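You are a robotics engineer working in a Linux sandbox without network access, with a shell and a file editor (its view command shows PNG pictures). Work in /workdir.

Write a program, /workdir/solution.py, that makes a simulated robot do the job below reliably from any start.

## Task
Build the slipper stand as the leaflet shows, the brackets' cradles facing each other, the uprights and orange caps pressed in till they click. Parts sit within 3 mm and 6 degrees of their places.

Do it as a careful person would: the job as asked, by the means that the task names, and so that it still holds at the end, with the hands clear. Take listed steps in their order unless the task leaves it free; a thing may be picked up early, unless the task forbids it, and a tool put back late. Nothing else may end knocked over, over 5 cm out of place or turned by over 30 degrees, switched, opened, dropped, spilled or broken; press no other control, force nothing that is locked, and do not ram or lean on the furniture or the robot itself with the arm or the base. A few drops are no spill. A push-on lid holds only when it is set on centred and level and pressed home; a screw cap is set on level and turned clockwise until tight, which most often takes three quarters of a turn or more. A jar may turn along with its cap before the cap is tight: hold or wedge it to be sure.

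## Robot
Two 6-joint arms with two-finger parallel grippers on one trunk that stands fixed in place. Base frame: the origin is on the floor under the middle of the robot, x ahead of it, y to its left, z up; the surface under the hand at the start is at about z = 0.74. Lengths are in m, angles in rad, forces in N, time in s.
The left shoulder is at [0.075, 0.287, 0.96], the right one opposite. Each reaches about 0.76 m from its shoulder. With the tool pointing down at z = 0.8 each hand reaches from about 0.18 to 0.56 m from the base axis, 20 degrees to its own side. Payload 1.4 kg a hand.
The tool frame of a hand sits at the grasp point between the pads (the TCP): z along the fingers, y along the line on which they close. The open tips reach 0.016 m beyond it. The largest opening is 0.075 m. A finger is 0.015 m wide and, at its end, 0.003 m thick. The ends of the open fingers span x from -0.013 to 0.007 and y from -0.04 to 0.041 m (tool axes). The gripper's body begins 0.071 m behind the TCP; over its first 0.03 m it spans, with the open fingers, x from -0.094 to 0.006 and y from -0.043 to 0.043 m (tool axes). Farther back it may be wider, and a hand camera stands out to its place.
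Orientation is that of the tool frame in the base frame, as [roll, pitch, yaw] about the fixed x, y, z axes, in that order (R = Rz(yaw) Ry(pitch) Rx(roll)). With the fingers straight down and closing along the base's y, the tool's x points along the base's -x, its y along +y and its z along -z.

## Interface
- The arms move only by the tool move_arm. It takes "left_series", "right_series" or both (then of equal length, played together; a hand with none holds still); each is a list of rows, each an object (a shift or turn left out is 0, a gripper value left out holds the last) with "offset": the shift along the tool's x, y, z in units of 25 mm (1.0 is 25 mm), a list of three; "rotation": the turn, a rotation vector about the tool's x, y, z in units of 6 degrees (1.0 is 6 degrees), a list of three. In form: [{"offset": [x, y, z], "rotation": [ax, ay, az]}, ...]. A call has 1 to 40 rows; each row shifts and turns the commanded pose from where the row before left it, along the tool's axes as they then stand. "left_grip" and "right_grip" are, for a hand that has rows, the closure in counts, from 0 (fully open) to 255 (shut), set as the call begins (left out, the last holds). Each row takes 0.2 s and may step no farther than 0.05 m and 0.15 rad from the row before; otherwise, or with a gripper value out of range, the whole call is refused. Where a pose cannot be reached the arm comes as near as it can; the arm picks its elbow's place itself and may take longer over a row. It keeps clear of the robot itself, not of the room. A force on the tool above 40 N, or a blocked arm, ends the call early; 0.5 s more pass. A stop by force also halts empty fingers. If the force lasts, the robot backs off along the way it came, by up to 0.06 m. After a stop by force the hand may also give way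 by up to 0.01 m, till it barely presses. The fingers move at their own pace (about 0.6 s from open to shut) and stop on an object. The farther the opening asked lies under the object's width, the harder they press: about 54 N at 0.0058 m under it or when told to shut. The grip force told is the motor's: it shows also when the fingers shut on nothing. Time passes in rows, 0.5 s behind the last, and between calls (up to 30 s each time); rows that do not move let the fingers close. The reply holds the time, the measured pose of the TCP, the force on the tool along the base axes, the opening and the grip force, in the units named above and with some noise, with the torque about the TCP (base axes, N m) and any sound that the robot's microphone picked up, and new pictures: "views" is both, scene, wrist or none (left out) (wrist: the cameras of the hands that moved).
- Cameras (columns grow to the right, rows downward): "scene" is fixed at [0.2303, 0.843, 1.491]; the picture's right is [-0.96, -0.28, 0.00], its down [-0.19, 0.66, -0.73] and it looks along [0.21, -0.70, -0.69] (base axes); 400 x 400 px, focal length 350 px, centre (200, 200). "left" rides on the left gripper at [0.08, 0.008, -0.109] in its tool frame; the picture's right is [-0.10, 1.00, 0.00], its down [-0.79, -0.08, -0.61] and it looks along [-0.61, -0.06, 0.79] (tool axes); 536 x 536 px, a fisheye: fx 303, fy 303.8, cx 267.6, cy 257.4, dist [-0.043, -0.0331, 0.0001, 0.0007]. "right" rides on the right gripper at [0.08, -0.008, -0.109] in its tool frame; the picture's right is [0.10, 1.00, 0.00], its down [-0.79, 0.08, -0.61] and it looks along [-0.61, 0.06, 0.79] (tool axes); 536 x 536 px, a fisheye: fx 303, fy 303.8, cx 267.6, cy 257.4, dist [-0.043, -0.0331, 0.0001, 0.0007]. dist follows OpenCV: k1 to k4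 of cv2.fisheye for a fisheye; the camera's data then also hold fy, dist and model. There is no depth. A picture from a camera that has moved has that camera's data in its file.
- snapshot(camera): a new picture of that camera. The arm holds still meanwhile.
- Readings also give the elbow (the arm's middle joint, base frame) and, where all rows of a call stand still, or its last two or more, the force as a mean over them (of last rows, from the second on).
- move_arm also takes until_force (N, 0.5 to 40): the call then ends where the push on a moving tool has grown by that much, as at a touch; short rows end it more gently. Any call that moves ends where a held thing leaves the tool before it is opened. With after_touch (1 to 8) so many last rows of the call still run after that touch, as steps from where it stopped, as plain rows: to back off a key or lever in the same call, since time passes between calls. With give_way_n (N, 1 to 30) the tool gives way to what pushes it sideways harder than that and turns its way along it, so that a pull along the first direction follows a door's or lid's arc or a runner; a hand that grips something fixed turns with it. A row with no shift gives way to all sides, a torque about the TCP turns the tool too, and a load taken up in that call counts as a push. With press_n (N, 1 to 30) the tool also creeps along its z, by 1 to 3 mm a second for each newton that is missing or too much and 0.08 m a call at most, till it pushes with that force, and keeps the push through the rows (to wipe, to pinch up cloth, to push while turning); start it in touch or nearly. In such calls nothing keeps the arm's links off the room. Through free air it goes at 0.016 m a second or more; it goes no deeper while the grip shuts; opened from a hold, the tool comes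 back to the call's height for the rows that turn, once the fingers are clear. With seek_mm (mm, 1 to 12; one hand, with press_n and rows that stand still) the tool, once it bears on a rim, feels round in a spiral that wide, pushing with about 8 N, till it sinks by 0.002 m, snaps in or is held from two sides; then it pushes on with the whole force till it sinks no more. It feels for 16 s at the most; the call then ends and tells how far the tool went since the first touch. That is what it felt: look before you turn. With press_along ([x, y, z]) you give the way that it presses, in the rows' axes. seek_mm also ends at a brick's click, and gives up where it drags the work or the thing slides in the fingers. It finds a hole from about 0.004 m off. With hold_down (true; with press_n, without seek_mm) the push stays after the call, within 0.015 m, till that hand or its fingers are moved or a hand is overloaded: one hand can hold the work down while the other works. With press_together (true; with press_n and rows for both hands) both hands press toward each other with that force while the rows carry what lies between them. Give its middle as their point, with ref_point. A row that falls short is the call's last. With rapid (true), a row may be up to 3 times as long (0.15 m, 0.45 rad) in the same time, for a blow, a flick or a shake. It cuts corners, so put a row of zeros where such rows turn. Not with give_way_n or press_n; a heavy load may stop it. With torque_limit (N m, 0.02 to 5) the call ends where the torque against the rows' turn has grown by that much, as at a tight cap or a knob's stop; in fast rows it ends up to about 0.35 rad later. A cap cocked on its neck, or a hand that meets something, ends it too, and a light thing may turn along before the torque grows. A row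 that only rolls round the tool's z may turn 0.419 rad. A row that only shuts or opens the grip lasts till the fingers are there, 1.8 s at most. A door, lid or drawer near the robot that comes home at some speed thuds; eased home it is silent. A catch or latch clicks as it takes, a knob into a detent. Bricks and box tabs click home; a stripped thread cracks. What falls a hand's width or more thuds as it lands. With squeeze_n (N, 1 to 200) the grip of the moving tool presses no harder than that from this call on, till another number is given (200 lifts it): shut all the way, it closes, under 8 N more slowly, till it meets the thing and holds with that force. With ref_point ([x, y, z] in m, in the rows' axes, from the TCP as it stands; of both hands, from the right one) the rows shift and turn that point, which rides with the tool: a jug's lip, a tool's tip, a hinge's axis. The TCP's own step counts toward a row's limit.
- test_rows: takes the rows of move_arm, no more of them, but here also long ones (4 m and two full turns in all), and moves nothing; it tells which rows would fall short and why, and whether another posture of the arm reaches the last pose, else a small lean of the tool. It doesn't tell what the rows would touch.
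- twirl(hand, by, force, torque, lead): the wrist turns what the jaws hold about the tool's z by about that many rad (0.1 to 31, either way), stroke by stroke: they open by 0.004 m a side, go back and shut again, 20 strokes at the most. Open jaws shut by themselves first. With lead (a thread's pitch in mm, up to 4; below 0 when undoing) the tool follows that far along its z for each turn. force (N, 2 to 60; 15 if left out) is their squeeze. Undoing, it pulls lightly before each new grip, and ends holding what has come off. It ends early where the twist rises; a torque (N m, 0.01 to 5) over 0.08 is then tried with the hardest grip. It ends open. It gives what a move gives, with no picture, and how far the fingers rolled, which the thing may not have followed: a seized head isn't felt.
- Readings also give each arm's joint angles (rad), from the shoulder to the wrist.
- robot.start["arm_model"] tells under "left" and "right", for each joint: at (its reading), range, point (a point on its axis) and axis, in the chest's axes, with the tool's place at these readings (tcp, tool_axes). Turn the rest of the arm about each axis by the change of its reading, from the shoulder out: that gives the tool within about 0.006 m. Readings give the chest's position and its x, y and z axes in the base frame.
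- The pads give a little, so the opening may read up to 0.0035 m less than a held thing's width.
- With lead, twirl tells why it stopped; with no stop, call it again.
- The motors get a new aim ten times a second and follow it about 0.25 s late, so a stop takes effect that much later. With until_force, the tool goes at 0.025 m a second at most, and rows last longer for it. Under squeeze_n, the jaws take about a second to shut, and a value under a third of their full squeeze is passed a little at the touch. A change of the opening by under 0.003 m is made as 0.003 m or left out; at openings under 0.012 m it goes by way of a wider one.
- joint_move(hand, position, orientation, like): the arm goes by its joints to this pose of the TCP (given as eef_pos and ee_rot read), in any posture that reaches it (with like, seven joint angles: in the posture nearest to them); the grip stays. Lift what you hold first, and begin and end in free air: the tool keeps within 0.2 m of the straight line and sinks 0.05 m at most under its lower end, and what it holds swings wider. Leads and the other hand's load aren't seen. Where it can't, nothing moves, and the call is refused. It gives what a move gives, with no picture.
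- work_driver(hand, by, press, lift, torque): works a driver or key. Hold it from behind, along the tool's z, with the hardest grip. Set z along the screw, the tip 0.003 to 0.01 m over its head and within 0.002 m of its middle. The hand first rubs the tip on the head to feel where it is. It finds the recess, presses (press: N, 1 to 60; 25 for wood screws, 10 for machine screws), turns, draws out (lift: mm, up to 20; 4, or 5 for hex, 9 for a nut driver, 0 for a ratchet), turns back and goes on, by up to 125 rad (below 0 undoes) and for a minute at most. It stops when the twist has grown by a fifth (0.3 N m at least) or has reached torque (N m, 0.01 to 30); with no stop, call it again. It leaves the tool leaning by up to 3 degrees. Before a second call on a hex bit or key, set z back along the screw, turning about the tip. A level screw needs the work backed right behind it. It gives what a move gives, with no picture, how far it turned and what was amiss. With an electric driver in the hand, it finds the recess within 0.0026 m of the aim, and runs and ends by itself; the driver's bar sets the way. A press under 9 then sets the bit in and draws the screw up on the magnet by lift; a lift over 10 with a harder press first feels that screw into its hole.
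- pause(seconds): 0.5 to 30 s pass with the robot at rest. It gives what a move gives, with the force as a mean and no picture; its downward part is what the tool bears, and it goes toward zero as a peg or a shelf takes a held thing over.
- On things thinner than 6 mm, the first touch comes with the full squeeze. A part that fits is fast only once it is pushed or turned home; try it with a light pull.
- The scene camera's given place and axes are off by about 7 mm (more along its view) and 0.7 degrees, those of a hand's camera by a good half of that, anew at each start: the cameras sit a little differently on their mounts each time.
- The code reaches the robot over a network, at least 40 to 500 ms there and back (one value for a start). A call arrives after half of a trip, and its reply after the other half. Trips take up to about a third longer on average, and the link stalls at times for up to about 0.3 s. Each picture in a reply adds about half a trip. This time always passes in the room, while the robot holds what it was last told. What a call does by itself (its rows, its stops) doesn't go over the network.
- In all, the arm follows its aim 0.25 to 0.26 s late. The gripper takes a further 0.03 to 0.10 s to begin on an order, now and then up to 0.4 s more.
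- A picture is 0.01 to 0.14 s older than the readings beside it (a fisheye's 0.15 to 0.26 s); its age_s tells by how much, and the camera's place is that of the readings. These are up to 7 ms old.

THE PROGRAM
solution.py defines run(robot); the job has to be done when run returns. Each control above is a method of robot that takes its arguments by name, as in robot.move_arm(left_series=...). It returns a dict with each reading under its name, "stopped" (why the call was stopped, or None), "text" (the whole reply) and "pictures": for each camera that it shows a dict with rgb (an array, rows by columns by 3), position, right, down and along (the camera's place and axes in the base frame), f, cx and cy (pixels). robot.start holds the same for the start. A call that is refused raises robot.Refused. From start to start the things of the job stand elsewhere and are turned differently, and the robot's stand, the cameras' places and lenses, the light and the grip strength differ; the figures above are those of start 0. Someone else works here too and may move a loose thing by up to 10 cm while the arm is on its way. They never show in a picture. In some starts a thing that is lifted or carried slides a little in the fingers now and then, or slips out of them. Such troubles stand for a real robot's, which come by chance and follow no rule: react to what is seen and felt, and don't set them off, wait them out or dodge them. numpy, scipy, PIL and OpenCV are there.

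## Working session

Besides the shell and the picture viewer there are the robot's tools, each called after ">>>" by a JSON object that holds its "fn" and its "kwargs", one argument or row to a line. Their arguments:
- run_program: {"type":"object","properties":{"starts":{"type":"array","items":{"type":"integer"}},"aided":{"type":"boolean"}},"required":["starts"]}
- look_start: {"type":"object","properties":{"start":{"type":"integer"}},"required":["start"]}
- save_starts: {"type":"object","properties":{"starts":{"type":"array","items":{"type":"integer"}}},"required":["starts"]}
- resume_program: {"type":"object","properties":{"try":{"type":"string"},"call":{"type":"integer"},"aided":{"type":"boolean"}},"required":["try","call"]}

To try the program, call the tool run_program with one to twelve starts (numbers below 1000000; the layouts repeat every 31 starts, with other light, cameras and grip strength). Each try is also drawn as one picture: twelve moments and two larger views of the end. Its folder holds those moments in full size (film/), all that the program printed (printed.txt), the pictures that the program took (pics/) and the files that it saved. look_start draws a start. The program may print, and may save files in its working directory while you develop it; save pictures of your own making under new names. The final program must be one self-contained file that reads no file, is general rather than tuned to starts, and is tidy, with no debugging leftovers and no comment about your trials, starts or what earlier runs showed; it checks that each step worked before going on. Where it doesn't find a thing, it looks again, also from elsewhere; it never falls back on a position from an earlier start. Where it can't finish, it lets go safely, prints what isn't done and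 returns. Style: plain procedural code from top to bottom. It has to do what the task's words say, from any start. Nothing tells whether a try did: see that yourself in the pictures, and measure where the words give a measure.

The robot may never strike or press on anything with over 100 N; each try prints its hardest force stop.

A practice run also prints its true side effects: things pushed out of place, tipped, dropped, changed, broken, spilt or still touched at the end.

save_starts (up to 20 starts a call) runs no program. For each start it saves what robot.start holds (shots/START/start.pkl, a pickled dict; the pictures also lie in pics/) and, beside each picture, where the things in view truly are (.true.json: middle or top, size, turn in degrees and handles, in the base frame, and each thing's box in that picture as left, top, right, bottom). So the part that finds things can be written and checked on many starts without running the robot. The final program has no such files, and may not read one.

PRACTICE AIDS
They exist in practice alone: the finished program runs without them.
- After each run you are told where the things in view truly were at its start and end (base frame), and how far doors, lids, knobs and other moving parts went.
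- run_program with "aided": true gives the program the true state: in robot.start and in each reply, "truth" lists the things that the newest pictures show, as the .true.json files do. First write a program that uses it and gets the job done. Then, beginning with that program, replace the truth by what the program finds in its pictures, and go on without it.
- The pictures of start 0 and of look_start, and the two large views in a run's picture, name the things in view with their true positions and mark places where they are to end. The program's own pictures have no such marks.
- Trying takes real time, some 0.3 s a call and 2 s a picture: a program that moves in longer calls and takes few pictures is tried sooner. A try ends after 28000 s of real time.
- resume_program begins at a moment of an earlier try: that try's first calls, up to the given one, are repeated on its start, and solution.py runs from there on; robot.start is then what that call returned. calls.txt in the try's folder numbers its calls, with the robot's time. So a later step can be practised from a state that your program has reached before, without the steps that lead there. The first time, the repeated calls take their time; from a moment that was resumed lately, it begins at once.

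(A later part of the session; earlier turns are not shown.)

```bash
cd /workdir; cat src/6_plan.py; cat dev/y1.py
```

```text
# ---------------------------------------------------------------- room to move

def beads(a, b, radius, spacing):
    """Balls (x, y, z, radius) along a line."""
    points = np.linspace(a, b, int(np.ceil(norm(np.subtract(b, a)) / spacing)) + 1)
    return np.c_[points, np.broadcast_to(radius, len(points))]


def finger_balls():
    rows = []
    for z in (0.013, 0.008, 0.002, -0.005, -0.013, -0.023, -0.034, -0.046, -0.058):
        x0, x1, inner, outer = (np.interp(-z, -FINGER[:, 0], column) for column in FINGER.T[1:])
        thick, thin = (outer - inner) / 2, (min(outer, 0.006) - inner) / 2
        row = beads((x1 - thick, inner + thick, z), (x0 + thin, inner + thin, z), 0, 0.005 + 0.7 * thick)
        row[:, 3] = np.linspace(thick, thin, len(row)) * 1.15
        rows.append(row)
    return np.vstack(rows + [beads((-0.082, 0.011, -0.068), (-0.005, 0.011, -0.068), 0.014, 0.016)])


FINGER_BALLS = finger_balls()
LINK_BALLS = {2: beads((-0.06, 0, 0.08), (-0.06, 0, 0.245), 0.046, 0.04),
              3: np.array([(-0.058, 0, 0.074, 0.046)]),
              6: np.vstack([np.c_[grid(np.linspace(-0.08, -0.008, 5), np.linspace(-0.034, 0.034, 5), [-0.082]),
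                                  np.full(25, 0.02)],
                            beads((-0.044, 0, -0.115), (-0.044, 0, -0.19), 0.036, 0.025),
                            beads((-0.005, 0, -0.122), (0.06, 0, -0.12), 0.012, 0.014), [(0.088, 0, -0.119, 0.026)]])}
PART_BALLS = {'tube': beads(-0.0685 * Z, 0.0685 * Z, 0.007, 0.01),
              'rod': beads(-0.147 * Z, 0.147 * Z, 0.0065, 0.012),
              'cap': np.array([(0, 0, 0, 0.012), (0, 0, -0.011, 0.005)]),
              'bracket': np.vstack([beads((-0.095, 0, z), (0.095, 0, z), 0.013, 0.016) for z in (0.01, 0.028)])}
LEAFLET = solid([(x, y, z) for x, z in ((0.21, TABLE_TOP), (0.34, 0.26), (0.45, TABLE_TOP)) for y in (-0.2, 0.3)], 0)
ROOM = [box((-1, 1), (-1, 1), (-0.1, TABLE_TOP), 0), LEAFLET, box((-0.05, 0.5), (0.45, 0.9), (TABLE_TOP, 0.09), 0)]
TRUNK = [box((-0.18, 0.178), (-0.44, 0.44), (0.83, 0.9), 0), cylinder(0.05, 0.9, 1.6, 0),
         cylinder(0.065, 0.9, 1.0, 0, pose((0.065, 0.3, 0))), cylinder(0.065, 0.9, 1.0, 0, pose((0.065, -0.3, 0)))]


def moved_balls(T, balls):
    centres = carry(T, balls[:, :3])
    return np.concatenate([centres, np.broadcast_to(balls[:, 3:], centres.shape[:-1] + (1,))], -1)


def hand_balls(opening):
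    one = FINGER_BALLS + (0, opening / 2, 0, 0)
    return np.vstack([one, one * (1, -1, 1, 1), LINK_BALLS[6]])


def arm_balls(arm, q, opening, load=None):
    """Balls that fill the forearm, the hand and what it holds."""
    F, hand = true_frames(arm, q), hand_balls(opening)
    if load is not None:
        hand = np.vstack([hand, moved_balls(load['hold'], PART_BALLS[load['kind']])])
    return np.concatenate([moved_balls(F[6], hand)] + [moved_balls(F[k], LINK_BALLS[k]) for k in (2, 3)], -2)


def obstacles(arm, but=None):
    parts = [(SHAPES[p['kind']], p['pose']) for p in PARTS if p['pose'] is not None and p['arm'] is None and p is not but]
    return [(BOARD[:1] + BOARD[2:] + ROOM, np.eye(4)), (TRUNK, base_of(arm))] + parts


def clearance(balls, bodies, horizon=0.02):
    """For each set of balls, its least gap to the bodies and a measure of how hemmed in it is."""
    flat = balls.reshape(-1, 4).astype(np.float32)
    low, high = (np.ascontiguousarray((flat[:, :3] + side * (flat[:, 3:] + horizon)).T) for side in (-1, 1))
    least, crowding = np.full(balls[..., 0, 0].size, horizon), np.zeros(balls[..., 0, 0].size)
    for shape, T in bodies:
        for s in (s for s in shape if s['stuff'] != HOLE):
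            corners = carry(T, s['corners']).astype(np.float32)
            a, b = corners.min(0), corners.max(0)
            near = np.flatnonzero((low[2] < b[2]) & (low[1] < b[1]) & (high[1] > a[1]))
            near = near[(low[0, near] < b[0]) & (high[0, near] > a[0]) & (high[2, near] > a[2])]
            if len(near):
                planes = (s['planes'] @ inv(T)).astype(np.float32)
                gap = np.full(len(least), horizon, np.float32)
                np.minimum.at(gap, near // balls.shape[-2],
                              (planes[:, :3] @ flat[near, :3].T + planes[:, 3:]).max(0) - flat[near, 3])
                least = np.minimum(least, gap)
                crowding += np.exp(-np.maximum(gap, 0) / 0.004) - np.exp(-horizon / 0.004)
    return least.reshape(balls.shape[:-2]), crowding.reshape(balls.shape[:-2])


def strain(arm, q):
    """How awkward joint angles are; infinite out of range, with a straight elbow or the wrist over the base."""
    low, high = np.maximum(arm['limits'][:, 0], (-1.7, -0.9, 0.42, -9, -1.3, -9)), arm['limits'][:, 1]
    room = np.minimum(q - low, np.minimum(high, (1.7, 9, 2.85, 9, 1.3, 9)) - q)
    wrist = 0.264 * np.sin(q[..., 1]) + 0.252 * np.sin(q[..., 1] + q[..., 2] - 0.24) + 0.074 * np.sin(q[..., 1:4].sum(-1))
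    cost = 2 * np.exp(-np.maximum(room, 0) / 0.12).sum(-1) + 0.4 * q[..., 4] ** 2 + 0.15 * q[..., 5] ** 2
    return np.where((room.min(-1) > 0.07) & (wrist > 0.08), cost + np.exp((0.08 - wrist) / 0.03), np.inf)


def route(arm, goal, opening):
    """Rows of joint angles that lead to the goal with room to spare, or None."""
    start, bodies = arm['q'], obstacles(arm)
    lifts = np.array([(0, -1, 0, 0, 0, 0), (0, 0, -1, 1, 0, 0), (0, -1, 0.6, 0.4, 0, 0), (0, 0, 0, -1, 0, 0)])
    best = (-np.inf, None)
    for size in (0.08, 0.16, 0.25, 0.35, 0.45, 0.55, 0.65, 0.75):
        vias = np.array([start, goal]) + size * (RANDOM.random((14, 2, 4)) * (1, 1, 1, 0.5) @ lifts
                                                 + RANDOM.normal(0, 0.15, (14, 2, 6)))
        vias[::2] += RANDOM.uniform(0, 0.4, (7, 2, 1)) * np.array([goal - start, start - goal])
        vias = np.clip(vias, arm['limits'][:, 0] + 0.08, arm['limits'][:, 1] - 0.08)
        vias[..., 2] = np.maximum(vias[..., 2], 0.45)
        paths = []
        for corners in [[start, goal]] * (best[1] is None) + [[start, *via, goal] for via in vias]:
            counts = (np.abs(np.diff(corners, axis=0)) * (12, 11, 10, 7, 6, 6)).sum(1) * 1.5
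            paths.append(np.vstack([start, eased(corners, counts)]))
        paths.sort(key=len)
        balls = arm_balls(arm, np.vstack(paths), opening, arm['held'])
        cuts = np.cumsum([len(p) for p in paths])[:-1]
        for path, gap, tips in zip(paths, np.split(clearance(balls, bodies, 0.03)[0], cuts),
                                   np.split(balls[:, 0, :3], cuts)):
            wanted = np.min([gap[end] - 0.002 + 0.2 * norm(tips - tips[end], axis=1) for end in (0, -1)], 0)
            spare = (gap - np.minimum(wanted, 0.025)).min()
            if spare > best[0] and gap.min() > min(0.003, gap[0] - 0.001):
                best = (spare, np.vstack([path[2:-1:2], path[-1:]]))
            if best[0] >= 0:
                return best[1]
    return best[1]


def travel(arm, goal, opening=None):
    """Takes the tool to a pose, round whatever is in the way. The other arm gets out of the way first."""
    for other in ARMS.values():
        if other is not arm and not other['parked']:
            park(other)
    path = route(arm, joints_for(arm, goal), max(arm['width'], opening or 0))
    return path is not None and follow(arm, path, opening)


def park(arm):
    side = 1 if arm['hand'] == 'left' else -1
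    path = route(arm, np.array([side * 0.45, -0.3, 1.75, 1.2, 0, 0]), arm['width'])
    arm['parked'] = path is not None and follow(arm, path)


def aimed(yaw, pitch):
    """The tool's turn for fingers that point down, tilted forward by pitch, the camera on the near side."""
    return spin(Z, yaw) @ spin(Y, np.pi - pitch)


def viewpoint(arm, point, distance, variety=0):
    """The cost and pose of the tool with which its camera best sees a point; variety is a random share of the cost."""
    turns, sight = aimed(*(grid(np.arange(-120, 121, 10), np.arange(-30, 61, 10)) * DEG).T), unit(Z - 0.25 * X)
    tools = pose(point) @ turns @ pose(-arm['mount'][:3, 3] - distance * sight)
    q = joints_for(arm, tools)
    cost = strain(arm, q) + 6 * (1 + tools[:, 2, :3] @ sight) + variety * RANDOM.random(len(q))
    cost[clearance(arm_balls(arm, q, arm['width'], arm['held']), obstacles(arm), 0.03)[0] < 0.02] = np.inf
    return cost.min(), tools[cost.argmin()]


# ---------------------------------------------------------------- grasps

def round_grasps(places, depth, step):
    """Grasps of a round part by the place on its axis and the slant (first index) and the side (second)."""
    holds = grid(places, np.arange(-180, 180, step) * DEG)
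    return (pose(holds[:, None, :1] * Z) @ aimed(np.arange(0, 360, 10) * DEG, holds[:, 1:]) @ pose(-depth * Z))


def bracket_grasps():
    """Across the width from above, across the height from either side, and, to roll it, by a cradle or a sleeve."""
    x, slant, side = grid(np.linspace(-0.05, 0.05, 5), np.arange(-60, 61, 10) * DEG, (0, np.pi)).T
    grasps = [pose(np.outer(x, X) + (0, -0.002, 0.014)) @ aimed(side, slant) @ pose(-0.005 * Z)]
    grasps += [pose(np.outer(x, X) + 0.0175 * Z) @ spin(X, roll) @ aimed(side, slant) @ pose(-0.008 * Z)
               for roll in (-np.pi / 2, np.pi / 2)]
    for xs, y, z in ((CRADLES[1:3], -0.0075, 0.029), ((-HALF_DEPTH, HALF_DEPTH), 0, 0.04)):
        x, slant, side = grid(xs, np.arange(-130, 131, 10) * DEG, (-np.pi / 2, np.pi / 2)).T
        grasps += [pose(np.outer(x, X) + (0, y, z)) @ aimed(side, slant) @ pose(-0.011 * Z)]
    return np.concatenate(grasps)[:, None]


GRASPS = {'tube': round_grasps(np.linspace(-0.06, 0.06, 9), 0.003, 10),
          'rod': round_grasps(np.linspace(-0.1, -0.04, 4), 0.004, 10),
          'cap': round_grasps([0.002, -0.003], 0.01, 10),
          'bracket': bracket_grasps()}


def thickness(kind, hold):
    """A part's width between the fingers; hold is its pose in the tool's frame."""
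    if kind == 'bracket':
        return hold[..., 1, :3] ** 2 @ (0.022, 0.0215, 0.027)
    return {'tube': 0.013, 'rod': 0.012, 'cap': 0.0236}[kind]


def raised(T, height):
    return pose(height * Z) @ T


def backed(T, distance):
    """A tool pose drawn back, between straight up and along the fingers."""
    return pose(distance * unit(Z - T[..., :3, 2])) @ T


def grasp_costs(arm, part, seat, grasps):
    """For each way of holding it, the cost of the best grasp of the part in a seat, and that grasp."""
    kind, T = part['kind'], seat_pose(seat)
    tools, cost = T @ grasps, np.full(grasps.shape[:2], np.inf)
    tip = carry(inv(grasps[:, 0]), [TIPS[kind]])
    in_sight = unit(carry(inv(arm['mount']), tip))[..., 2] > np.cos((47 if seat['depth'] else 75) * DEG)
    good = in_sight & (tools[..., 2, 2] < 0.2)
    if kind == 'bracket' and seat['depth']:
        good &= np.abs(grasps[..., 2, 1]) + np.abs(grasps[..., 0, 1]) < 0.5
    if good.any():
        cost[good] = (1.5 * (1 + tools[good][:, 2, 2]) ** 2 + 2 * np.exp(4 * tools[good][:, 2, :3] @ arm['mount'][:3, 2])
                      + strain(arm, joints_for(arm, tools[good])))
    cost += 12 * norm(tip, axis=-1)
    opening = np.min(thickness(kind, inv(grasps))) + 0.016
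    bodies = obstacles(arm, part) + [(SHAPES[kind], T)]
    for way, weight in ((raised(tools, 0.04), 0), (backed(tools, 0.05), 1), (tools, 2),
                        (backed(tools, 0.022), 1)):
        good = np.isfinite(cost)
        if good.any():
            q = joints_for(arm, way[good])
            cost[good] += 0.2 * strain(arm, q)
            if weight:
                gap, crowding = clearance(arm_balls(arm, q, opening), bodies)
                cost[good] += np.where(gap > 0.0012, weight * crowding, np.inf)
    return cost.min(1), grasps[np.arange(len(grasps)), cost.argmin(1)]


# ---------------------------------------------------------------- seats

SPOTS = RANDOM.uniform((-0.15, -0.42, -np.pi), (0.1, 0.2, np.pi), (3, 3000, 3))


def new_seat(T, depth=0, rides=False):
    """A place for a part, which goes in by depth from above. One that rides is given in the bottom's frame."""
    return dict(pose=T, depth=depth, rides=rides, final=False)


def seat_pose(seat):
    return PARTS[0]['pose'] @ seat['pose'] if seat['rides'] else seat['pose']


def final_seats(kind):
    """The places of a kind of part in the stand, in the order of work: left before right, far before near."""
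    corners = grid([HALF_WIDTH, -HALF_WIDTH], [HALF_DEPTH, -HALF_DEPTH])[:, ::-1]
    places = {'tube': [pose((x, y, SOCKET_TOP - DEPTHS['tube'] + 0.075)) for x, y in corners],
              'bracket': [pose((0, -HALF_WIDTH, BRACKET_Z), np.pi * Z), pose((0, HALF_WIDTH, BRACKET_Z))],
              'rod': [pose((x, 0, BRACKET_Z + 0.0217), X * np.pi / 2) for x in CRADLES],
              'cap': [pose((x, y, BRACKET_Z + 0.0452)) for x, y in corners]}
    return [new_seat(T, DEPTHS[kind], True) for T in places[kind]]


def sits_in(part, seat, height):
    """Whether a part is in a seat, with both its ends less than height above their places."""
    if part['pose'] is None or part['arm'] is not None:
        return False
    ends, places = (carry(T, ENDS[part['kind']]) for T in (part['pose'], seat_pose(seat)))
    ways = [ends, ends[::-1]] if part['kind'] == 'rod' else [ends]
    return any((np.abs(way - places) < (0.008, 0.008, height)).all() for way in ways)


def half_way_seats(part):
    """Free seats in which a part can be left, to be taken anew or by the other hand."""
    kind = part['kind']
    seats = [] if kind == 'rod' else final_seats(kind)
    if kind == 'bracket':
        seats += [new_seat(s['pose'] @ spin(Z, np.pi), s['depth'], True) for s in seats]
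    others = [p['pose'][:3, 3] for p in PARTS if p is not part and p['pose'] is not None]
    seats = [s for s in seats if norm(others - seat_pose(s)[:3, 3], axis=1).min() > 0.02]
    as_it_lies = max(RESTS[kind], key=lambda rest: rest[2, :3] @ place_of(part)[2, :3])
    rests = {'tube': [], 'rod': [], 'bracket': RESTS[kind][:1], 'cap': RESTS[kind][:2]}[kind]
    for rest, spots in zip(rests + [as_it_lies] * (kind != 'tube'), SPOTS):
        places = pose(spots * (1, 1, 0), spots * Z) @ rest
        balls = moved_balls(places, PART_BALLS[kind])
        bodies = obstacles(ARMS['left'], part)[1:] + [(BOARD[2:], np.eye(4))]
        gap = clearance(np.concatenate([balls, balls + (0, 0, 0.02, 0)], 1), bodies)[0]
        free = (np.abs(balls[..., :2]) < (0.16, 0.43)).all((1, 2)) & (gap > (0.018 if kind == 'cap' else 0.01))
        for stop in part['stops']:
            free &= norm(places[:, :3, 3] - stop, axis=1) > 0.005
        seats += [new_seat(T) for T in places[free][:40 if kind == 'cap' else 70]]
    return seats


def next_move(part, goal, half_way):
    """The first of the moves that take a part to its goal most easily, straight or by the half-way seats."""
    turns = [np.eye(4), spin(X, np.pi)] if part['kind'] == 'rod' else [np.eye(4)]
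    seats = [new_seat(part['pose'] @ turn) for turn in turns]
    seats += [dict(goal, pose=goal['pose'] @ turn, final=True) for turn in turns] + half_way
    table = [[grasp_costs(arm, part, seat, GRASPS[part['kind']]) for arm in ARMS.values()] for seat in seats]
    costs = np.array([[cost for cost, _ in row] for row in table], np.float32).reshape(len(seats), -1)
    steps = np.array([(row + costs).min(1) for row in costs]) + [5 + 100 * seat['depth'] for seat in seats]
    rest = np.array([0 if seat['final'] else np.inf for seat in seats])
    for _ in range(4):
        rest[2 * len(turns):] = (steps + rest).min(1)[2 * len(turns):]
    total = (steps + rest)[:len(turns)]
    a, b = np.unravel_index(total.argmin(), total.shape)
    hand, hold = divmod((costs[a] + costs[b]).argmin(), len(GRASPS[part['kind']]))
    grasp, there = table[a][hand][1][hold], table[b][hand][1][hold]
    return dict(cost=total.min(), part=part, arm=list(ARMS.values())[hand], grasp=turns[a] @ grasp,
                seat=dict(seats[b], pose=seats[b]['pose'] @ there @ inv(turns[a] @ grasp)))


def suited(arm, seat):
    """The cost of setting the held part into a seat, and the seat turned to suit the hand."""
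    part = arm['held']
    turns = spin(Z, np.arange(0, 1 if part['kind'] == 'bracket' else 360, 5) * DEG)
    cost, grasp = grasp_costs(arm, part, seat, (turns @ inv(part['hold']))[None])
    return cost[0], dict(seat, pose=seat['pose'] @ grasp[0] @ part['hold'])


def best_move(parts, goal):
    """The next move towards filling a seat with one of the parts; its cost is infinite if there is none."""
    moves = sorted((next_move(part, goal, []) for part in parts), key=lambda move: move['cost'])
    best = moves[0]
    for move in sorted(moves, key=lambda move: -move['part']['pose'][2, 2]):
        if best['cost'] > (22 if move is moves[0] else 30):
            best = min(best, next_move(move['part'], goal, half_way_seats(move['part'])), key=lambda m: m['cost'])
    return best
def run(robot):
    try:
        begin(robot)
        for kind in ('tube', 'bracket', 'rod', 'cap'):
            checkpoint(kind)
            if not fit_all(kind): print('FAILED at', kind); break
        for arm in ARMS.values(): park(arm)
    except Exception: say(traceback.format_exc()); print(traceback.format_exc()[-300:])
    dump()
```

```bash
cd /workdir; cat src/7_search.py; cat dev/log.py dev/dbg.py dev/lg.py
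```

```text
# ---------------------------------------------------------------- searching

def evidence(view, kind):
    """A picture of how much each pixel looks like a part of this kind that is not accounted for, weighted by,
    and with, a second that is 0 where the view can't tell."""
    camera, pixels = view['camera'], grid(np.arange(1.5, 536, 4), np.arange(1.5, 536, 4))[:, ::-1]
    bodies = known_bodies() + view['hand'] + [([LEAFLET], np.eye(4))]
    stuff = cast(bodies, camera[:3, 3], rays(view, pixels) @ camera[:3, :3].T)[1]
    stuff = (stuff * in_picture(view, pixels)).reshape(134, 134).astype(np.uint8).repeat(4, 0).repeat(4, 1)
    around = cv2.medianBlur(view['rgb'].astype(np.uint8), 51).astype(np.float32)
    light, warm, red = np.subtract(tones(view['rgb']), tones(around))
    alike = {'cap': (ORANGE,), 'bracket': BLACK + (HOLE, METAL)}.get(kind, (METAL, DARK, HOLE))
    hidden = cv2.dilate(np.isin(stuff, alike + (UNKNOWN, HAND)).astype(np.uint8), np.ones((9, 9), np.uint8)) > 0
    if kind == 'cap':
        value = red / 0.1 - 0.3
    elif kind == 'bracket':
        closed = cv2.morphologyEx(cv2.blur(tones(view['rgb'])[0], (3, 3)), cv2.MORPH_CLOSE, np.ones((101, 101)))
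        value = (closed - tones(view['rgb'])[0] - 0.3) / 0.3
    else:
        value = np.select([np.isin(stuff, (WOOD, PEG)), stuff == CLOTH], [-warm / 0.07, light / 0.6], np.abs(light) / 0.2)
    return (np.dstack([np.clip(value, 0, 1), np.ones_like(value)]) * ~hidden[..., None]).astype(np.float32)


def lines(tries):
    """Poses whose x axes are lines, from rows of place, heading and slope."""
    return pose(tries[..., :3], tries[..., 3:4] * Z) @ spin(Y, tries[..., 4])


def support(kind, views, images, tries):
    """How well the views bear out a part along each of the lines: it is seen all along, and not past its ends."""
    half = HALF_LENGTHS[kind]
    points = np.outer(np.r_[np.linspace(-half, half, 13) * 0.85, -half - 0.012, half + 0.012], X)
    total = 0
    for view, image in zip(views, images):
        total = total + sample(image, project(view, carry(inv(view['camera']) @ lines(tries), points)))
    seen = (total[..., 0] + 0.05) / (total[..., 1] + 0.3)
    return seen[:, :-2].mean(1) - 0.12 * seen[:, -2:].sum(1) - 0.1 * tries[:, 4] ** 2 - 10 * (tries[:, 2] - 0.015) ** 2


def candidates(kind, views):
    """The lines along which a part of this kind most likely lies."""
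    images, seeds = [evidence(view, kind) for view in views], []
    for view, image in zip(views, images):
        likely = np.argwhere(cv2.blur(image[..., 0], (5, 5)) > 0.5)[:, ::-1]
        if len(likely):
            eye, ways = view['camera'][:3, 3], rays(view, RANDOM.choice(likely, 2000)) @ view['camera'][:3, :3].T
            seeds += [eye + ways * (RANDOM.uniform(-0.005, 0.045, (2000, 1)) - eye[2]) / np.minimum(ways[:, 2:], -0.1)]
    if not seeds:
        return []
    tries = np.vstack(seeds)
    tries = np.c_[tries, RANDOM.uniform(0, np.pi, len(tries)), np.zeros(len(tries))]
    tries[:, :3] += lines(tries)[:, :3, 0] * RANDOM.uniform(-0.7, 0.7, (len(tries), 1)) * HALF_LENGTHS[kind]
    images = [cv2.GaussianBlur(image, (0, 0), 5) for image in images]
    scores, found = support(kind, views, images, tries), []
    while len(found) < 4 and scores.max() > 0.25:
        best = tries[scores.argmax()]
        scatter = np.diag([0.008, 0.008, 0.008, 0.06, 0.08 * (kind != 'cap')]) ** 2
        for _ in range(10):
            near = RANDOM.multivariate_normal(best, scatter, 150)
            elite = near[np.argsort(support(kind, views, images, near))[-25:]]
            best, scatter = elite.mean(0), 0.4 * scatter + np.cov(elite.T)
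        found.append(lines(best))
        for T in (found[-1], lines(tries[scores.argmax()])):
            scores[(np.abs(carry(inv(T), tries[:, :3])) < (HALF_LENGTHS[kind] + 0.01, 0.02, 1)).all(1)] = 0
    return found


def ways_to_lie(kind, line):
    """The poses that a part may have along a line, each with the covariance of its error."""
    if kind != 'cap':
        middle = pose((0, 0, -0.019 * (kind == 'bracket')))
        rests = RESTS[kind][:1 if kind == 'tube' else 4]
        return [(line @ spin(Z, yaw) @ pose(turn=untwist(rest)[3:]) @ middle, spread((8, 5, 4), (5, 2, 2)))
                for rest in rests for yaw in (0, np.pi)[:1 if kind == 'rod' else 2]]
    depth, stuff, _ = cast(known_bodies(), line[:3, 3] + 0.01 * Z, -Z[None])
    ground = pose(line[:3, 3] + (0.01 - depth[0]) * Z)
    if stuff[0] == HOLE:
        return [(ground @ pose(0.0085 * Z), spread((3, 3, 2), 0.5))]
    return [(ground @ spin(Z, yaw) @ rest, spread((3, 3, 0.5), (0.5, 0.5, 15 * rest[0, 2] + 0.01)))
            for rest in RESTS[kind] for yaw in np.arange(8 if rest[0, 2] > 0.1 else 1) * np.pi / 4]


def identify(part, line, views):
    """The score and the pose of a part near a line that fits the views best. Upside down counts as less likely."""
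    def scored(T, doubt, reaches):
        score, T, _ = tried(part, T, pivot, doubt, views, reaches)
        return score * (0.6 if kind == 'bracket' and T[2, 2] < -0.7 else 1), T

    views = [v for v in views if in_picture(v, project(v, carry(inv(v['camera']), line[None, :3, 3]))[0], -40)]
    kind = part['kind']
    pivot, results = pose(line[:3, 3]) if kind == 'cap' else line, [(0, line, spread(1, 1))]
    for T, doubt in ways_to_lie(kind, line) if views else ():
        best = scored(T, doubt, (8, 4, 3) if kind == 'cap' else (16, 11, 7, 4))
        for six in RANDOM.multivariate_normal(np.zeros(6), 0.5 * doubt, 0 if kind == 'cap' else 5):
            best = max(best, scored(shifted(pivot, six) @ best[1], doubt, (5, 3)), key=first)
        results.append((*best, doubt))
    results = [scored(T, doubt, (4, 3, 2.5)) if score > 0 else (0, T) for score, T, doubt in sorted(results, key=first)[-4:]]
    DEBUG.append(sorted([(six_(T), round(s, 1)) for s, T in results], key=lambda r: -r[1]))
    return max(results, key=first)


def view_of(point, distance, variety=0):
    """A picture of a point, as a list of one or none, by the hand that is better placed for it."""
    for more in (0, 2):
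        ways = [(*viewpoint(arm, point, distance, variety + more), arm) for arm in ARMS.values() if arm['held'] is None]
        cost, T, arm = min(ways, key=lambda way: way[0] + 0.5 * way[2]['parked'])
        if np.isfinite(cost) and travel(arm, T, 0.03):
            view = look(arm)
            if view['sure']:
                return [view]
    return []


def lose(part):
    part.update(last=place_of(part)[:3, 3] * (1, 1, 0), pose=None, arm=None, done=False, rides=False, firm=False,
                searches=0)


def pick_out(views):
    """Finds what it can of the lost parts in the views."""
    for kind in LEAST_SCORE:
        lost = [p for p in PARTS if p['kind'] == kind and p['pose'] is None]
        for part in lost:
            results = []
            for line in candidates(kind, views):
                results.append(identify(part, line, views))
                if results[-1][0] > 3 * LEAST_SCORE[kind]:
                    break
            score, T = max(results, key=first, default=(0, None))
            if score < LEAST_SCORE[kind]:
                break
            part.update(pose=T, fresh=False)


def search(part):
    """Looks for a lost part: round where it last was, then all over the board and the table."""
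    last, views = np.clip(part['last'], (-0.1, -0.4, 0), (0.1, 0.38, 0)), []
    part['searches'] += 1
    points = grid((-0.08, 0.09), np.linspace(-0.42, 0.38, 6), [0])
    for point in [last + 0.05 * Y, last - 0.05 * Y, *points[np.argsort(norm(points - last, axis=1))]]:
        views += view_of(point, 0.28, 1)
        if len(views) > 1:
            pick_out(sorted(views, key=lambda view: norm(view['camera'][:2, 3] - point[:2]))[:3])
        if part['pose'] is not None:
            return True
    return False


def inspect(part):
    """Makes sure from near by how a part lies."""
    kind, T = part['kind'], part['pose']
    middle = carry(T, [0.019 * Z * (kind == 'bracket')])[0]
    long = (T @ inv(RESTS[kind][0]))[:3, 0]
    line = lines(np.r_[middle, np.arctan2(long[1], long[0]), -np.arcsin(long[2])])
    reach = 0.5 * HALF_LENGTHS[kind] * long + 0.02 * RANDOM.normal(size=3) * (1, 1, 0)
    views = [v for side in (-1, 1) for v in view_of(middle + side * reach, 0.17 if kind == 'cap' else 0.22, 1.5)]
    if views:
        part['pose'] = None
        score, found = identify(part, line, views)
        part.update(pose=found if score > LEAST_SCORE[kind] else T, fresh=True, firm=False)
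        if score < LEAST_SCORE[kind]:
            lose(part)
            pick_out(views)


LEAST_SCORE = {'cap': 6, 'bracket': 25, 'rod': 20, 'tube': 12}
DEBUG = []
def six_(T): return np.r_[T[:3, 3] * 1000, T[:3, 2] * 10, T[:3, 1] * 10].round().astype(int).tolist()
def true_offset(part):
    """estimated minus true centre, mm"""
    if 'board' not in DBG or part['pose'] is None: return ''
    kind = part['kind']; c = carry(place_of(part), [{'bracket': (0, -0.0006, 0.02025), 'cap': (0, 0, -0.00375), 'bottom': (0, 0, 0.023)}.get(kind, (0, 0, 0))])[0]
    L = [t for t in DBG.get('truth', []) if kind in t['name']]
    if not L: return '(unseen)'
    t = min(L, key=lambda t: norm(np.array(t['centre']) - DBG['board'] - c))
    return 'ERR%s@%s y%s t%s' % (mm(c + DBG['board'] - t['centre']), mm(np.array(t['centre']) - DBG['board']).round().astype(int), t['yaw'], t['tilt'])
def name(p): return '%s%d' % (p['kind'], p['number'])
@wrap('look')
def _look(old, arm, *watched):
    v = old(arm, *watched)
    ps = [p for p in PARTS if p['arm'] is arm or any(p is w for w in watched)]
    if ps and 'board' in DBG: say('   truth', *[name(p) + ' ' + true_offset(p) for p in ps], '| stand', true_offset(PARTS[0])[:19])
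    return v
@wrap('settle')
def _settle(old, arm, goal, point, slack, *k):
    n = DBG['n']; m = mm(miss_of(arm, goal, point)); r = old(arm, goal, point, slack, *k)
    say('  settle', m, '->', mm(miss_of(arm, goal, point)), 'n', DBG['n'] - n, r); return r
@wrap('lower')
def _lower(old, arm, goal, tip, slack, depth):
    DBG['trace'] = (goal, tip, []); r = old(arm, goal, tip, slack, depth)
    say('  lower', ' '.join(DBG.pop('trace')[2]), 'end', mm(miss_of(arm, goal, tip)), 'F', arm['force']); return r
@wrap('nudge')
def _nudge(old, arm, miss, point, slack):
    r = old(arm, miss, point, slack)
    if 'trace' in DBG: DBG['trace'][2].append('(%.1f %.1f %.1f)' % tuple(mm(miss_of(arm, *DBG['trace'][:2]))[:3]))
    return r
@wrap('push')
def _push(old, arm, force, point):
    T = tool_of(arm); old(arm, force, point); say('  push', force, 'moved', -mm(miss_of(arm, T, point)), 'F', arm['force'], 'w', arm['width'])
@wrap('travel')
def _travel(old, arm, goal, opening=None):
    t = DBG['t']; r = old(arm, goal, opening)
    say('  travel', arm['hand'], r, '%.0fs' % (DBG['t'] - t), 'miss', mm(miss_of(arm, goal, np.zeros(3)))[:3], 'q', (arm['q'] / DEG).round().astype(int), 'w', arm['width']); return r
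@wrap('best_move')
def _best_move(old, parts, goal):
    t = time.process_time(); m = old(parts, goal)
    say('PLAN', name(m['part']), m['arm']['hand'], 'cost %.1f' % m['cost'], 'grasp', six(m['grasp']).round().astype(int), 'to', six(seat_pose(m['seat'])).round().astype(int), 'final' * m['seat']['final'], 'cpu %.0f' % (time.process_time() - t))
    return m
@wrap('make_move')
def _make_move(old, move):
    checkpoint('move%d' % len(DBG['checks'])); old(move); say('MOVED', name(move['part']), 'clicked' * move['part']['clicked'], 'fresh' * move['part']['fresh']); dump()
    if DBG['t'] > 2600: raise Exception('too long')
for _f in ('pick', 'put', 'press', 'search', 'press_home'):
    def _g(old, *a, _f=_f, **k):
        r = old(*a, **k); say(_f.upper(), r, *(['w', a[0]['width']] if _f == 'pick' else [])); return r
    wrap(_f)(_g)
@wrap('lose')
def _lose(old, part):
    old(part); say('LOST', name(part))
@wrap('pick_out')
def _pick_out(old, views):
    lost = [p for p in PARTS if p['pose'] is None]; t = time.process_time(); old(views)
    say('PICK_OUT', len(views), 'cpu %.0f' % (time.process_time() - t), *['%s %s;' % (name(p), None if p['pose'] is None else six_(p['pose'])) for p in lost])
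@wrap('inspect')
def _inspect(old, part):
    old(part); say('INSPECT', name(part), str(DEBUG[-1][:3]).replace('np.float64', ''), true_offset(part))
def begin(robot):
    robot = Proxy(robot)
    if 'STATE' in globals(): restore_state(STATE, robot); return robot
    if 'truth' in robot.start:
        DBG['truth'] = robot.start['truth']
        rod = min((t for t in DBG['truth'] if 'rod' in t['name']), key=lambda t: t['centre'][1])
        DBG['board'] = np.array(rod['centre']) - (0, 0.221, 0.016)
    get_bearings(robot)
    return robot
@wrap('refit')
def _refit(old, part, view):
    T = place_of(part); s = part['seen']; old(part, view); N = place_of(part)
    say('  refit', name(part), '%d/%d' % s[::-1], '-> %d/%d' % part['seen'][::-1], mm(np.r_[N[:3, 3] - T[:3, 3], untwist(N @ inv(T))[3:]]))


# ================================================================ DEV ONLY
import copy, pickle, time, functools, traceback
np.set_printoptions(precision=1, suppress=True, linewidth=220)
DBG = dict(n=0, t=0.0, looks=[], calls=[], checks={})
def six(T): return untwist(T) * np.r_[[1000] * 3, [1 / DEG] * 3]
def mm(v): return np.asarray(v) * np.r_[[1000] * 3, [1 / DEG] * 3][:len(v)]
LOG = []
def say(*a): LOG.append(' '.join(['[%d %.0fs]' % (DBG['n'], DBG['t'])] + [str(x) for x in a]))
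def snapshot_state():
    robots = {h: a.pop('robot') for h, a in ARMS.items()}
    extra = {k: globals()[k] for k in ('SEATS', 'VIEWS', 'HOME') if k in globals() and k != 'VIEWS'}
    s = pickle.dumps((ARMS, PARTS, extra))
    for h, r in robots.items(): ARMS[h]['robot'] = r
    return s
def restore_state(s, robot):
    a, p, extra = pickle.loads(s)
    ARMS.clear(); ARMS.update(a); PARTS[:] = p
    for k, v in extra.items():
        g = globals()[k]; g.clear(); (g.update if isinstance(g, dict) else g.extend)(v)
    for arm in ARMS.values(): arm['robot'] = robot
def checkpoint(name):
    DBG['checks'][name] = (DBG['n'], snapshot_state()); say('CHECKPOINT', name)
class Proxy:
    def __init__(s, r): s.r = r; s.start = r.start; s.Refused = r.Refused
    def __getattr__(s, name):
        def call(**k):
            rep = getattr(s.r, name)(**k); DBG['n'] += 1; DBG['t'] = rep.get('time_s', DBG['t'])
            DBG['calls'].append((DBG['n'], name, {a: b for a, b in rep.items() if a not in ('pictures',)},
                                 {h: (a['aim'].copy(), a['sense'].copy()) for h, a in ARMS.items()}))
            if 'truth' in rep: DBG['truth'] = rep['truth']
            tail = [l for l in rep['text'].split('\n') if l and not l.startswith(('left_', 'right_', 'time_s', 'chest', 'left joints', 'right joints', 'stops so far'))]
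            if name != 'snapshot' and tail: say('TEXT', name, ' / '.join(tail)[:300])
            return rep
        return call
def wrap(name):
    def deco(f):
        old = globals()[name]; globals()[name] = functools.partial(f, old); return f
    return deco
@wrap('locate')
def _locate(old, arm, view, watched=()):
    DBG['looks'].append((DBG['n'], arm['hand'], snapshot_state(), [p['number'] for p in watched]))
    ps = [PARTS[0]] + [p for p in PARTS[1:] if p['pose'] is not None and (p['arm'] is arm or any(p is w for w in watched))]
    was = [(p['pose'] if p['arm'] is None else p['hold']).copy() for p in ps]
    before = tool_of(arm); ok = old(arm, view, watched)
    def diff(a, b): return mm(np.r_[b[:3, 3] - a[:3, 3], untwist(b @ inv(a))[3:]])
    say('look', arm['hand'], ok, '%.2f' % view['share'], 'jump', -mm(miss_of(arm, before, np.zeros(3)))[:3], 'stand', diff(was[0], ps[0]['pose'])[[0, 1, 5]],
        *['| %s%d %d/%d %s' % (p['kind'], p['number'], p['seen'][1], p['seen'][0], diff(w, p['pose'] if p['arm'] is None else p['hold'])) for p, w in zip(ps[1:], was[1:])])
    return ok
def dump():
    pickle.dump(DBG, open('dbg.pkl', 'wb')); open('log.txt', 'w').write('\n'.join(LOG) + '\n')
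def truth_of(name):
    b = DBG.get('board')
    return [(mm(np.array(t['centre']) - b), t['yaw'], t['tilt']) for t in DBG.get('truth', []) if name in t['name']]
# lg.py RUN [from [to]] [grep regex]: condensed log
import sys,glob,re
run=glob.glob(f'/workdir/runs/{sys.argv[1]}')[0]
a=int(sys.argv[2]) if len(sys.argv)>2 else 0; b=int(sys.argv[3]) if len(sys.argv)>3 else 9999
pat=sys.argv[4] if len(sys.argv)>4 else '.'
out=[]
for l in open(run+'/log.txt'):
    m=re.match(r'\[(\d+) (\d+)s\] (.*)',l)
    if not m: out.append(l.rstrip()); continue
    n=int(m[1]); t=m[3]
    if not a<=n<=b or not re.search(pat,t) or 'CHECKPOINT' in t: continue
    t=re.sub(r'\s+',' ',t).replace('[ ','[').replace(' ]',']').replace('-0. ','0 ').replace('-0.]','0]').replace('. ',' ').replace('.]',']').strip()
    t=t.replace('[0 0 0 0 0 0]','').replace(' True','').replace('look right','R').replace('look left','L')
    if t.startswith('truth'): t=re.sub(r'@\[.*?\]','',t); out[-1:]=[(out[-1] if out else '')+' '+t[6:].replace('| stand ERR','S')]; continue
    if t.startswith('push') and out and ' push' in out[-1]: out[-1]+=' | '+re.sub(r'moved \[(\S+ \S+ \S+).*',r'\1',t[5:]); continue
    if t.startswith('push'): t=re.sub(r'moved \[(\S+ \S+ \S+).*',r'\1',t)
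    out.append(f'{n} {t}'[:260])
print('\n'.join(out))
```

```bash
cd /workdir; diff src_v1/5_look.py src/5_look.py; diff src_v1/8_handle.py src/8_handle.py | head -250; diff src_v1/3_sight.py src/3_sight.py
```

```text
33c33,34
<     """A part has a pose (None while it is lost) or an arm that holds it. What stands on the bottom rides with it."""
---
>     """A part has a pose (None while it is lost) or an arm that holds it. What stands on the bottom rides with it.
>     A fresh part has been made sure of; a firm one sits in a holder and serves as a landmark."""
35,36c36,37
<                       done=kind == 'bottom', seen=(0, 0), fresh=T is not None, last=np.array([0, -0.33, 0])))
<     return PARTS[-1]
---
>                       done=kind == 'bottom', fresh=T is not None, firm=T is not None, clicked=False, seen=(0, 0),
>                       last=np.array([0, -0.33, 0]), searches=0, stops=[]))
96,97c97,131
<         return pose(T[:3, 3] - 0.065 * T[:3, 2]), spread((1, 1, 0.5), (1.5, 1.5, 0.01))
<     return pose(T[:3, 3]), spread((3, 3, 0.5), (0.5, 0.5, 2))
---
>         return pose(T[:3, 3] - 0.065 * T[:3, 2]), spread(1, (1.5, 1.5, 0.01))
>     return pose(T[:3, 3]), spread(2, 1.5) if part['rides'] else spread((3, 3, 0.5), (0.5, 0.5, 2))
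> 
> 
> def tried(part, T, pivot, doubt, views, reaches):
>     """Fits a part to the views from a pose. Returns a score, the new pose, and the outline points expected and found."""
>     bodies, number = known_bodies(), part['number']
>     bodies[number] = SHAPES[part['kind']], T
>     twists, _, count, found = fit(views, bodies, [number], [([number], pivot, doubt)], reaches)
>     T = shifted(pivot, twists[0]) @ T
>     corners = carry(T, np.vstack([s['corners'] for s in SHAPES[part['kind']]]))
>     sunk = -clearance(np.pad(corners, ((0, 0), (0, 1)))[None], [(BOARD[:1] + ROOM[:1], np.eye(4))])[0][0]
>     return found[number] - (0.55 + 100 * max(sunk - 0.002, 0)) * count[number], T, (count[number], found[number])
> 
> 
> def refit(part, view):
>     """Seeks a part that is badly seen in ever wider circles round where it should be."""
>     (pivot, doubt), T = leeway(part), place_of(part)
>     if part['arm'] is not None:
>         doubt = spread((1.5, 0.3, 1.5), (0.2, 2.5, 0.2))
>     best = tried(part, T, pivot, doubt, [view], (2.5,))
>     for scale in np.repeat([2, 4, 8], [3, 8, 14 * (part['arm'] is not None)]):
>         if best[2][1] > 0.8 * best[2][0]:
>             break
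>         start = shifted(pivot, scale * RANDOM.multivariate_normal(np.zeros(6), doubt)) @ T
>         score, *rest = tried(part, start, pivot, 4 * doubt, [view], (12, 8, 5, 3, 2.5))
>         best = max(best, (score - 1 - 0.5 * scale, *rest), key=first)
>     part['seen'] = best[2]
>     if not is_missing(part):
>         part.update({'pose': best[1]} if part['arm'] is None else {'hold': inv(tool_of(part['arm'])) @ best[1]})
> 
> 
> def is_missing(part):
>     count, found = part['seen']
>     return count > 12 and found < 0.5 * count
103c137
<     Where the picture agrees badly with what was known, it searches wider."""
---
>     Till the picture agrees well with what is known, it searches ever wider."""
109c143
<     known = [0] + [p['number'] for p in PARTS if p['done'] and p['kind'] in ('bottom', 'tube', 'bracket')]
---
>     known = [0] + [p['number'] for p in PARTS if p['firm']]
115,116c149,150
<     for widening in (0.1, 0.1, 1) if new else (0, 0.03, 0.3):
<         widened = arm['doubt'] + widening * FIRST_DOUBT * (np.arange(24) < 12)
---
>     for scale, enough in ((1, 0.9), (3, 0.78), (4, 0.72), (5, 0.7), (10, 0))[2 * new:]:
>         widened = arm['doubt'] + (scale - 1) ** 2 / 250 * FIRST_DOUBT * (np.arange(24) < 12)
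118c152
<         if widening:
---
>         if scale > 3:
123,124c157,160
<         pivots = [(members, turn @ pivot if members[0] in world else pivot, c) for members, pivot, c in groups]
<         twists, after, count, found = fit([view], moved, use, [(world, view['camera'], doubt)] + pivots, (7, 5, 3, 2.5))
---
>         pivots = [(members, turn @ pivot if members[0] in world else pivot, c * (scale ** 2 if members[0] == 1 else 1))
>                   for members, pivot, c in groups]
>         twists, after, count, found = fit([view], moved, use, [(world, view['camera'], doubt)] + pivots,
>                                           (16, 12, 9, 7, 5, 3, 2.5)[0 if scale in (3, 5) else 3:])
126c162
<         if share > best[0] + 0.08:
---
>         if share > best[0] + 0.01 * scale:
128c164
<         if best[0] > 0.72:
---
>         if best[0] > enough:
131c167
<     if best[0] < (0.68 if new else 0.5):
---
>     if best[0] < (0.68 if new else 0.55):
139c175
<             if found[members].sum() > 0.4 * count[members].sum():
---
>             if found[members].sum() > 0.45 * count[members].sum():
141a178,180
>     for part in watched:
>         if part['seen'][1] < 0.7 * part['seen'][0]:
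>             refit(part, view)
6c6
<     ('tube', (0.5, 0.5, 1.5), (1, 1, 4)), ('bracket', (0.5, 0.5, 1.5), (1, 0.5, 0.25)),
---
>     ('tube', (0.5, 0.5, 1.5), (0.8, 0.8, 4)), ('bracket', (0.5, 0.5, 1.5), (1, 0.5, 0.25)),
8,12c8,11
< 
< 
< def is_missing(part):
<     count, found = part['seen']
<     return count > 12 and found < 0.4 * count
---
> # How far above its place a part may be and yet be guided by its seat.
> ENGAGED = {'tube': 0.012, 'bracket': 0.007, 'rod': 0.005, 'cap': 0.006}
> TOPS = {'tube': 0.075 * Z, 'cap': 0.008 * Z}
> TOE = np.array([0.0055, 0, 0.0143])
31a31
>     part.update(fresh=False, firm=False)
35,38c35
<         if not look(arm, part)['sure']:
<             return False
<         if is_missing(part):
<             lose(part)
---
>         if not look(arm, part)['sure'] or is_missing(part):
42c39
<     settle(arm, part['pose'] @ grasp, origin, SLACKS['hand'])
---
>     settle(arm, part['pose'] @ grasp, origin, SLACKS['hand'], 4)
47d43
<         part['fresh'] = False
60c56
<         if miss[2] > 0.0015 or stalls == 2:
---
>         if miss[2] > 0.001 or stalls == 2:
62c58
<         step = miss * np.r_[[depth + miss[2] < 0.005] * 2, 1, 1, 1, 1]
---
>         step = miss * np.r_[[depth + miss[2] < 0.002] * 2, 1, 1, 1, 1]
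78,83c74,79
< def press(arm, point, most):
<     """Presses harder and harder till there is a click, and relaxes; says whether it clicked."""
<     arm['heard'] = ''
<     for force in range(6, most + 1, 3):
<         push(arm, force, point)
<         if 'snap' in arm['heard']:
---
> def press(arm, point, forces):
>     """Presses harder and harder till there is a click or the tool strays, and relaxes; says whether it clicked."""
>     start = tool_of(arm)
>     for force in forces:
>         miss = miss_of(arm, start, point)
>         if 'snap' in arm['heard'] or norm(miss[:2]) > 0.008 or miss[2] > 0.03:
84a81
>         push(arm, force, point)
100,104c97,104
<     look(arm)
<     for _ in range(2):
<         if travel(arm, goal(depth + 0.02)) or not is_held(arm):
<             break
<     for attempt in range(6):
---
>     arm['heard'] = ''
>     for attempt in range(8):
>         if norm(miss_of(arm, goal(depth + 0.012), tip())[:3]) > 0.02 or attempt == 0:
>             look(arm)
>             cost, seat = suited(arm, seat)
>             if not travel(arm, goal(depth + 0.02)):
>                 if is_held(arm):
>                     continue
110c110,112
<         lower(arm, goal(0), tip(), slack, depth)
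---
>         lower(arm, goal(0 if seat['final'] or not depth else 0.005), tip(), slack, depth)
>         if depth and kind != 'rod' and (seat['final'] or -miss_of(arm, goal(0), tip())[2] > ENGAGED[kind]):
>             press(arm, tip(), (5, 9))
115c117
<         if -miss[2] < LOOSE_BY[kind] + 0.0025 and norm(miss[:2]) < 0.004:
---
>         if 'snap' in arm['heard'] or -0.005 < -miss[2] < ENGAGED[kind] and norm(miss[:2]) < 0.005:
121,125c123,125
< LOOSE_BY = {'tube': 0.005, 'bracket': 0.005, 'rod': 0.001, 'cap': 0.004}
< 
< 
< def let_go(arm):
<     part = arm['held']
---
> def let_go(arm, seat):
>     """Opens the fingers and draws back. The part then rests as its seat makes it, about where it was held."""
>     part, T = arm['held'], seat_pose(seat)
127c127,131
<     part.update(pose=place_of(part), arm=None, fresh=True)
---
>     off = untwist(inv(pose(T[:3, 3])) @ place_of(part) @ inv(T) @ pose(T[:3, 3]))
>     if norm(off[:3]) < 0.01 and (off[2] < 0.002 or not seat['depth']):
>         off[2:5] = 0
>     part.update(pose=shifted(pose(T[:3, 3]), off) @ T, arm=None, rides=seat['rides'], clicked='snap' in arm['heard'])
>     part['stops'].append(T[:3, 3])
132a137
>     """Takes a part to a seat, or, where it won't go in, sets it down elsewhere; then looks how it sits."""
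133a139
>     kind, home = part['kind'], new_seat(part['pose'], DEPTHS[part['kind']] * part['firm'])
136,138c142,147
<     seated = put(arm, part, seat)
<     if seated and seat['final'] and part['kind'] in ('tube', 'cap'):
<         seated = press(arm, carry(part['hold'], [TIPS[part['kind']]])[0], 30)
---
>     if not put(arm, part, seat) and is_held(arm):
>         for _, seat in sorted((suited(arm, s) for s in [home] + half_way_seats(part)), key=first)[:3]:
>             if put(arm, part, seat) or not is_held(arm):
>                 break
>     if seat['final'] and kind in TOPS and is_held(arm):
>         press(arm, carry(part['hold'], [TIPS[kind]])[0], range(10, 23, 3))
140,145c149,150
<         let_go(arm)
<         if seated:
<             part.update(pose=seat_pose(seat) if seat['final'] else part['pose'], rides=seat['rides'])
<         look(arm, part)
<         if seated and seat['final']:
<             part.update(pose=seat_pose(seat), done=True)
---
>         let_go(arm, seat)
>         part['fresh'] = look(arm, part)['sure'] and not is_missing(part)
148,162c153,199
< def fill(kind, goal):
<     """Brings a part of this kind to a seat of the stand; says whether that worked."""
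<     parts = [p for p in PARTS if p['kind'] == kind and not p['done']]
<     for _ in range(10):
<         known = [p for p in parts if p['pose'] is not None]
<         if not known:
<             if not search(parts[0]):
<                 return False
<             continue
<         move = best_move(known, goal)
<         if not move['part']['fresh']:
<             inspect(move['part'])
<         elif np.isfinite(move['cost']):
<             make_move(move)
<         if any(p['done'] for p in parts):
---
> def press_home(part):
>     """Presses a part that stands in its seat down with the tips of the shut fingers, till it clicks."""
>     def top():
>         return pose(carry(part['pose'], [TOPS[part['kind']]])[0])
> 
>     turns, ways = aimed(*(grid(np.arange(-120, 121, 10), np.arange(10, 46, 5)) * DEG).T) @ pose(-TOE), []
>     for arm in ARMS.values():
>         tools = top() @ turns
>         q = joints_for(arm, np.array([tools, raised(tools, 0.03)]))
>         cost = strain(arm, q).sum(0) + 30 * (1 + tools[:, 2, 2]) + 20 * q[0, :, 4] ** 2 + 0.5 * arm['parked']
>         cost[clearance(arm_balls(arm, q[0], 0), obstacles(arm, part))[0] < 0.003] = np.inf
>         ways.append((cost.min(), arm, turns[cost.argmin()]))
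>     cost, arm, turn = min(ways, key=first)
>     part['fresh'] = False
>     if np.isinf(cost) or not travel(arm, raised(top() @ turn, 0.03), 0):
>         return
>     for height in (0.012, 0.004):
>         if not look(arm, part)['sure'] or is_missing(part):
>             return
>         settle(arm, raised(top() @ turn, height), TOE, SLACKS['hand'] * (1, 1, 2, 2, 2, 2))
>     arm['heard'] = ''
>     lower(arm, raised(top() @ turn, -0.004), TOE, SLACKS['hand'], 0.006)
>     part['clicked'] = press(arm, TOE, range(6, 34, 3))
>     glide(arm, raised(tool_of(arm), 0.03))
> 
> 
> # ---------------------------------------------------------------- the job
> 
> def take_stock(kind):
>     """Marks as done the parts of a kind that are home; returns the seats that are still to be filled."""
>     seats = []
>     for seat in final_seats(kind):
>         for part in (p for p in PARTS if p['kind'] == kind and not p['done']):
>             if part['clicked'] if kind in TOPS else part['fresh']:
>                 if sits_in(part, seat, 0.02 if part['clicked'] else 0.004):
>                     part.update(done=True, rides=True, firm=kind != 'rod')
>                     part['pose'] = seat_pose(seat) if part['firm'] else part['pose']
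>         if not any(p['kind'] == kind and p['done'] and sits_in(p, seat, 0.02) for p in PARTS):
>             seats.append(seat)
>     return seats
> 
> 
> def fit_all(kind):
>     """Brings all parts of a kind home; says whether that worked."""
>     for _ in range(24):
>         seats = take_stock(kind)
>         if not seats:
164c201,219
<     return False
---
>         parts = [p for p in PARTS if p['kind'] == kind and not p['done']]
>         known = [p for p in parts if p['pose'] is not None]
>         lost = [p for p in parts if p['pose'] is None and p['searches'] < (1 if known else 2)]
>         standing = [p for p in known if kind in TOPS and sits_in(p, seats[0], ENGAGED[kind])]
>         if lost:
>             search(lost[0])
>         elif standing:
>             press_home(standing[0]) if standing[0]['fresh'] else inspect(standing[0])
>         elif known:
>             move = best_move(known, seats[0])
>             if not move['part']['fresh']:
>                 inspect(move['part'])
>             elif np.isfinite(move['cost']):
>                 make_move(move)
>             else:
>                 inspect(known[RANDOM.integers(len(known))])
>         else:
>             break
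>     return not take_stock(kind)
97c97
<             & ~(np.isin(stuff[0], BLACK + (HOLE,)) & np.isin(stuff[2], BLACK)))
---
>             & ~(np.isin(stuff[0], BLACK + (HOLE,)) & np.isin(stuff[2], BLACK)) & ((stuff[0] != HAND) | (stuff[2] == ORANGE)))
120c120,125
<     rise = norm(colour[:, 4:] + colour[:, 3:-1] - colour[:, 1:-3] - colour[:, :-4], axis=2)[:, 3:-3] / 3
---
>     sides = edges['inner'][:, None], edges['outer'][:, None]
>     orange, hole, dark, wood, metal = ([np.isin(s, kinds) for s in sides]
>                                        for kinds in (ORANGE, HOLE, BLACK, (WOOD, PEG), METAL))
>     total = colour.sum(2, keepdims=True) + 40
>     signal = np.where((metal[0] & wood[1])[..., None], colour / total * total.mean(1, keepdims=True) * 2, colour)
>     rise = norm(signal[:, 4:] + signal[:, 3:-1] - signal[:, 1:-3] - signal[:, :-4], axis=2)[:, 3:-3] / 3
123,124d127
<     sides = edges['inner'][:, None], edges['outer'][:, None]
<     orange, hole, dark, wood = ([np.isin(s, kinds) for s in sides] for kinds in (ORANGE, HOLE, BLACK, (WOOD, PEG)))
```

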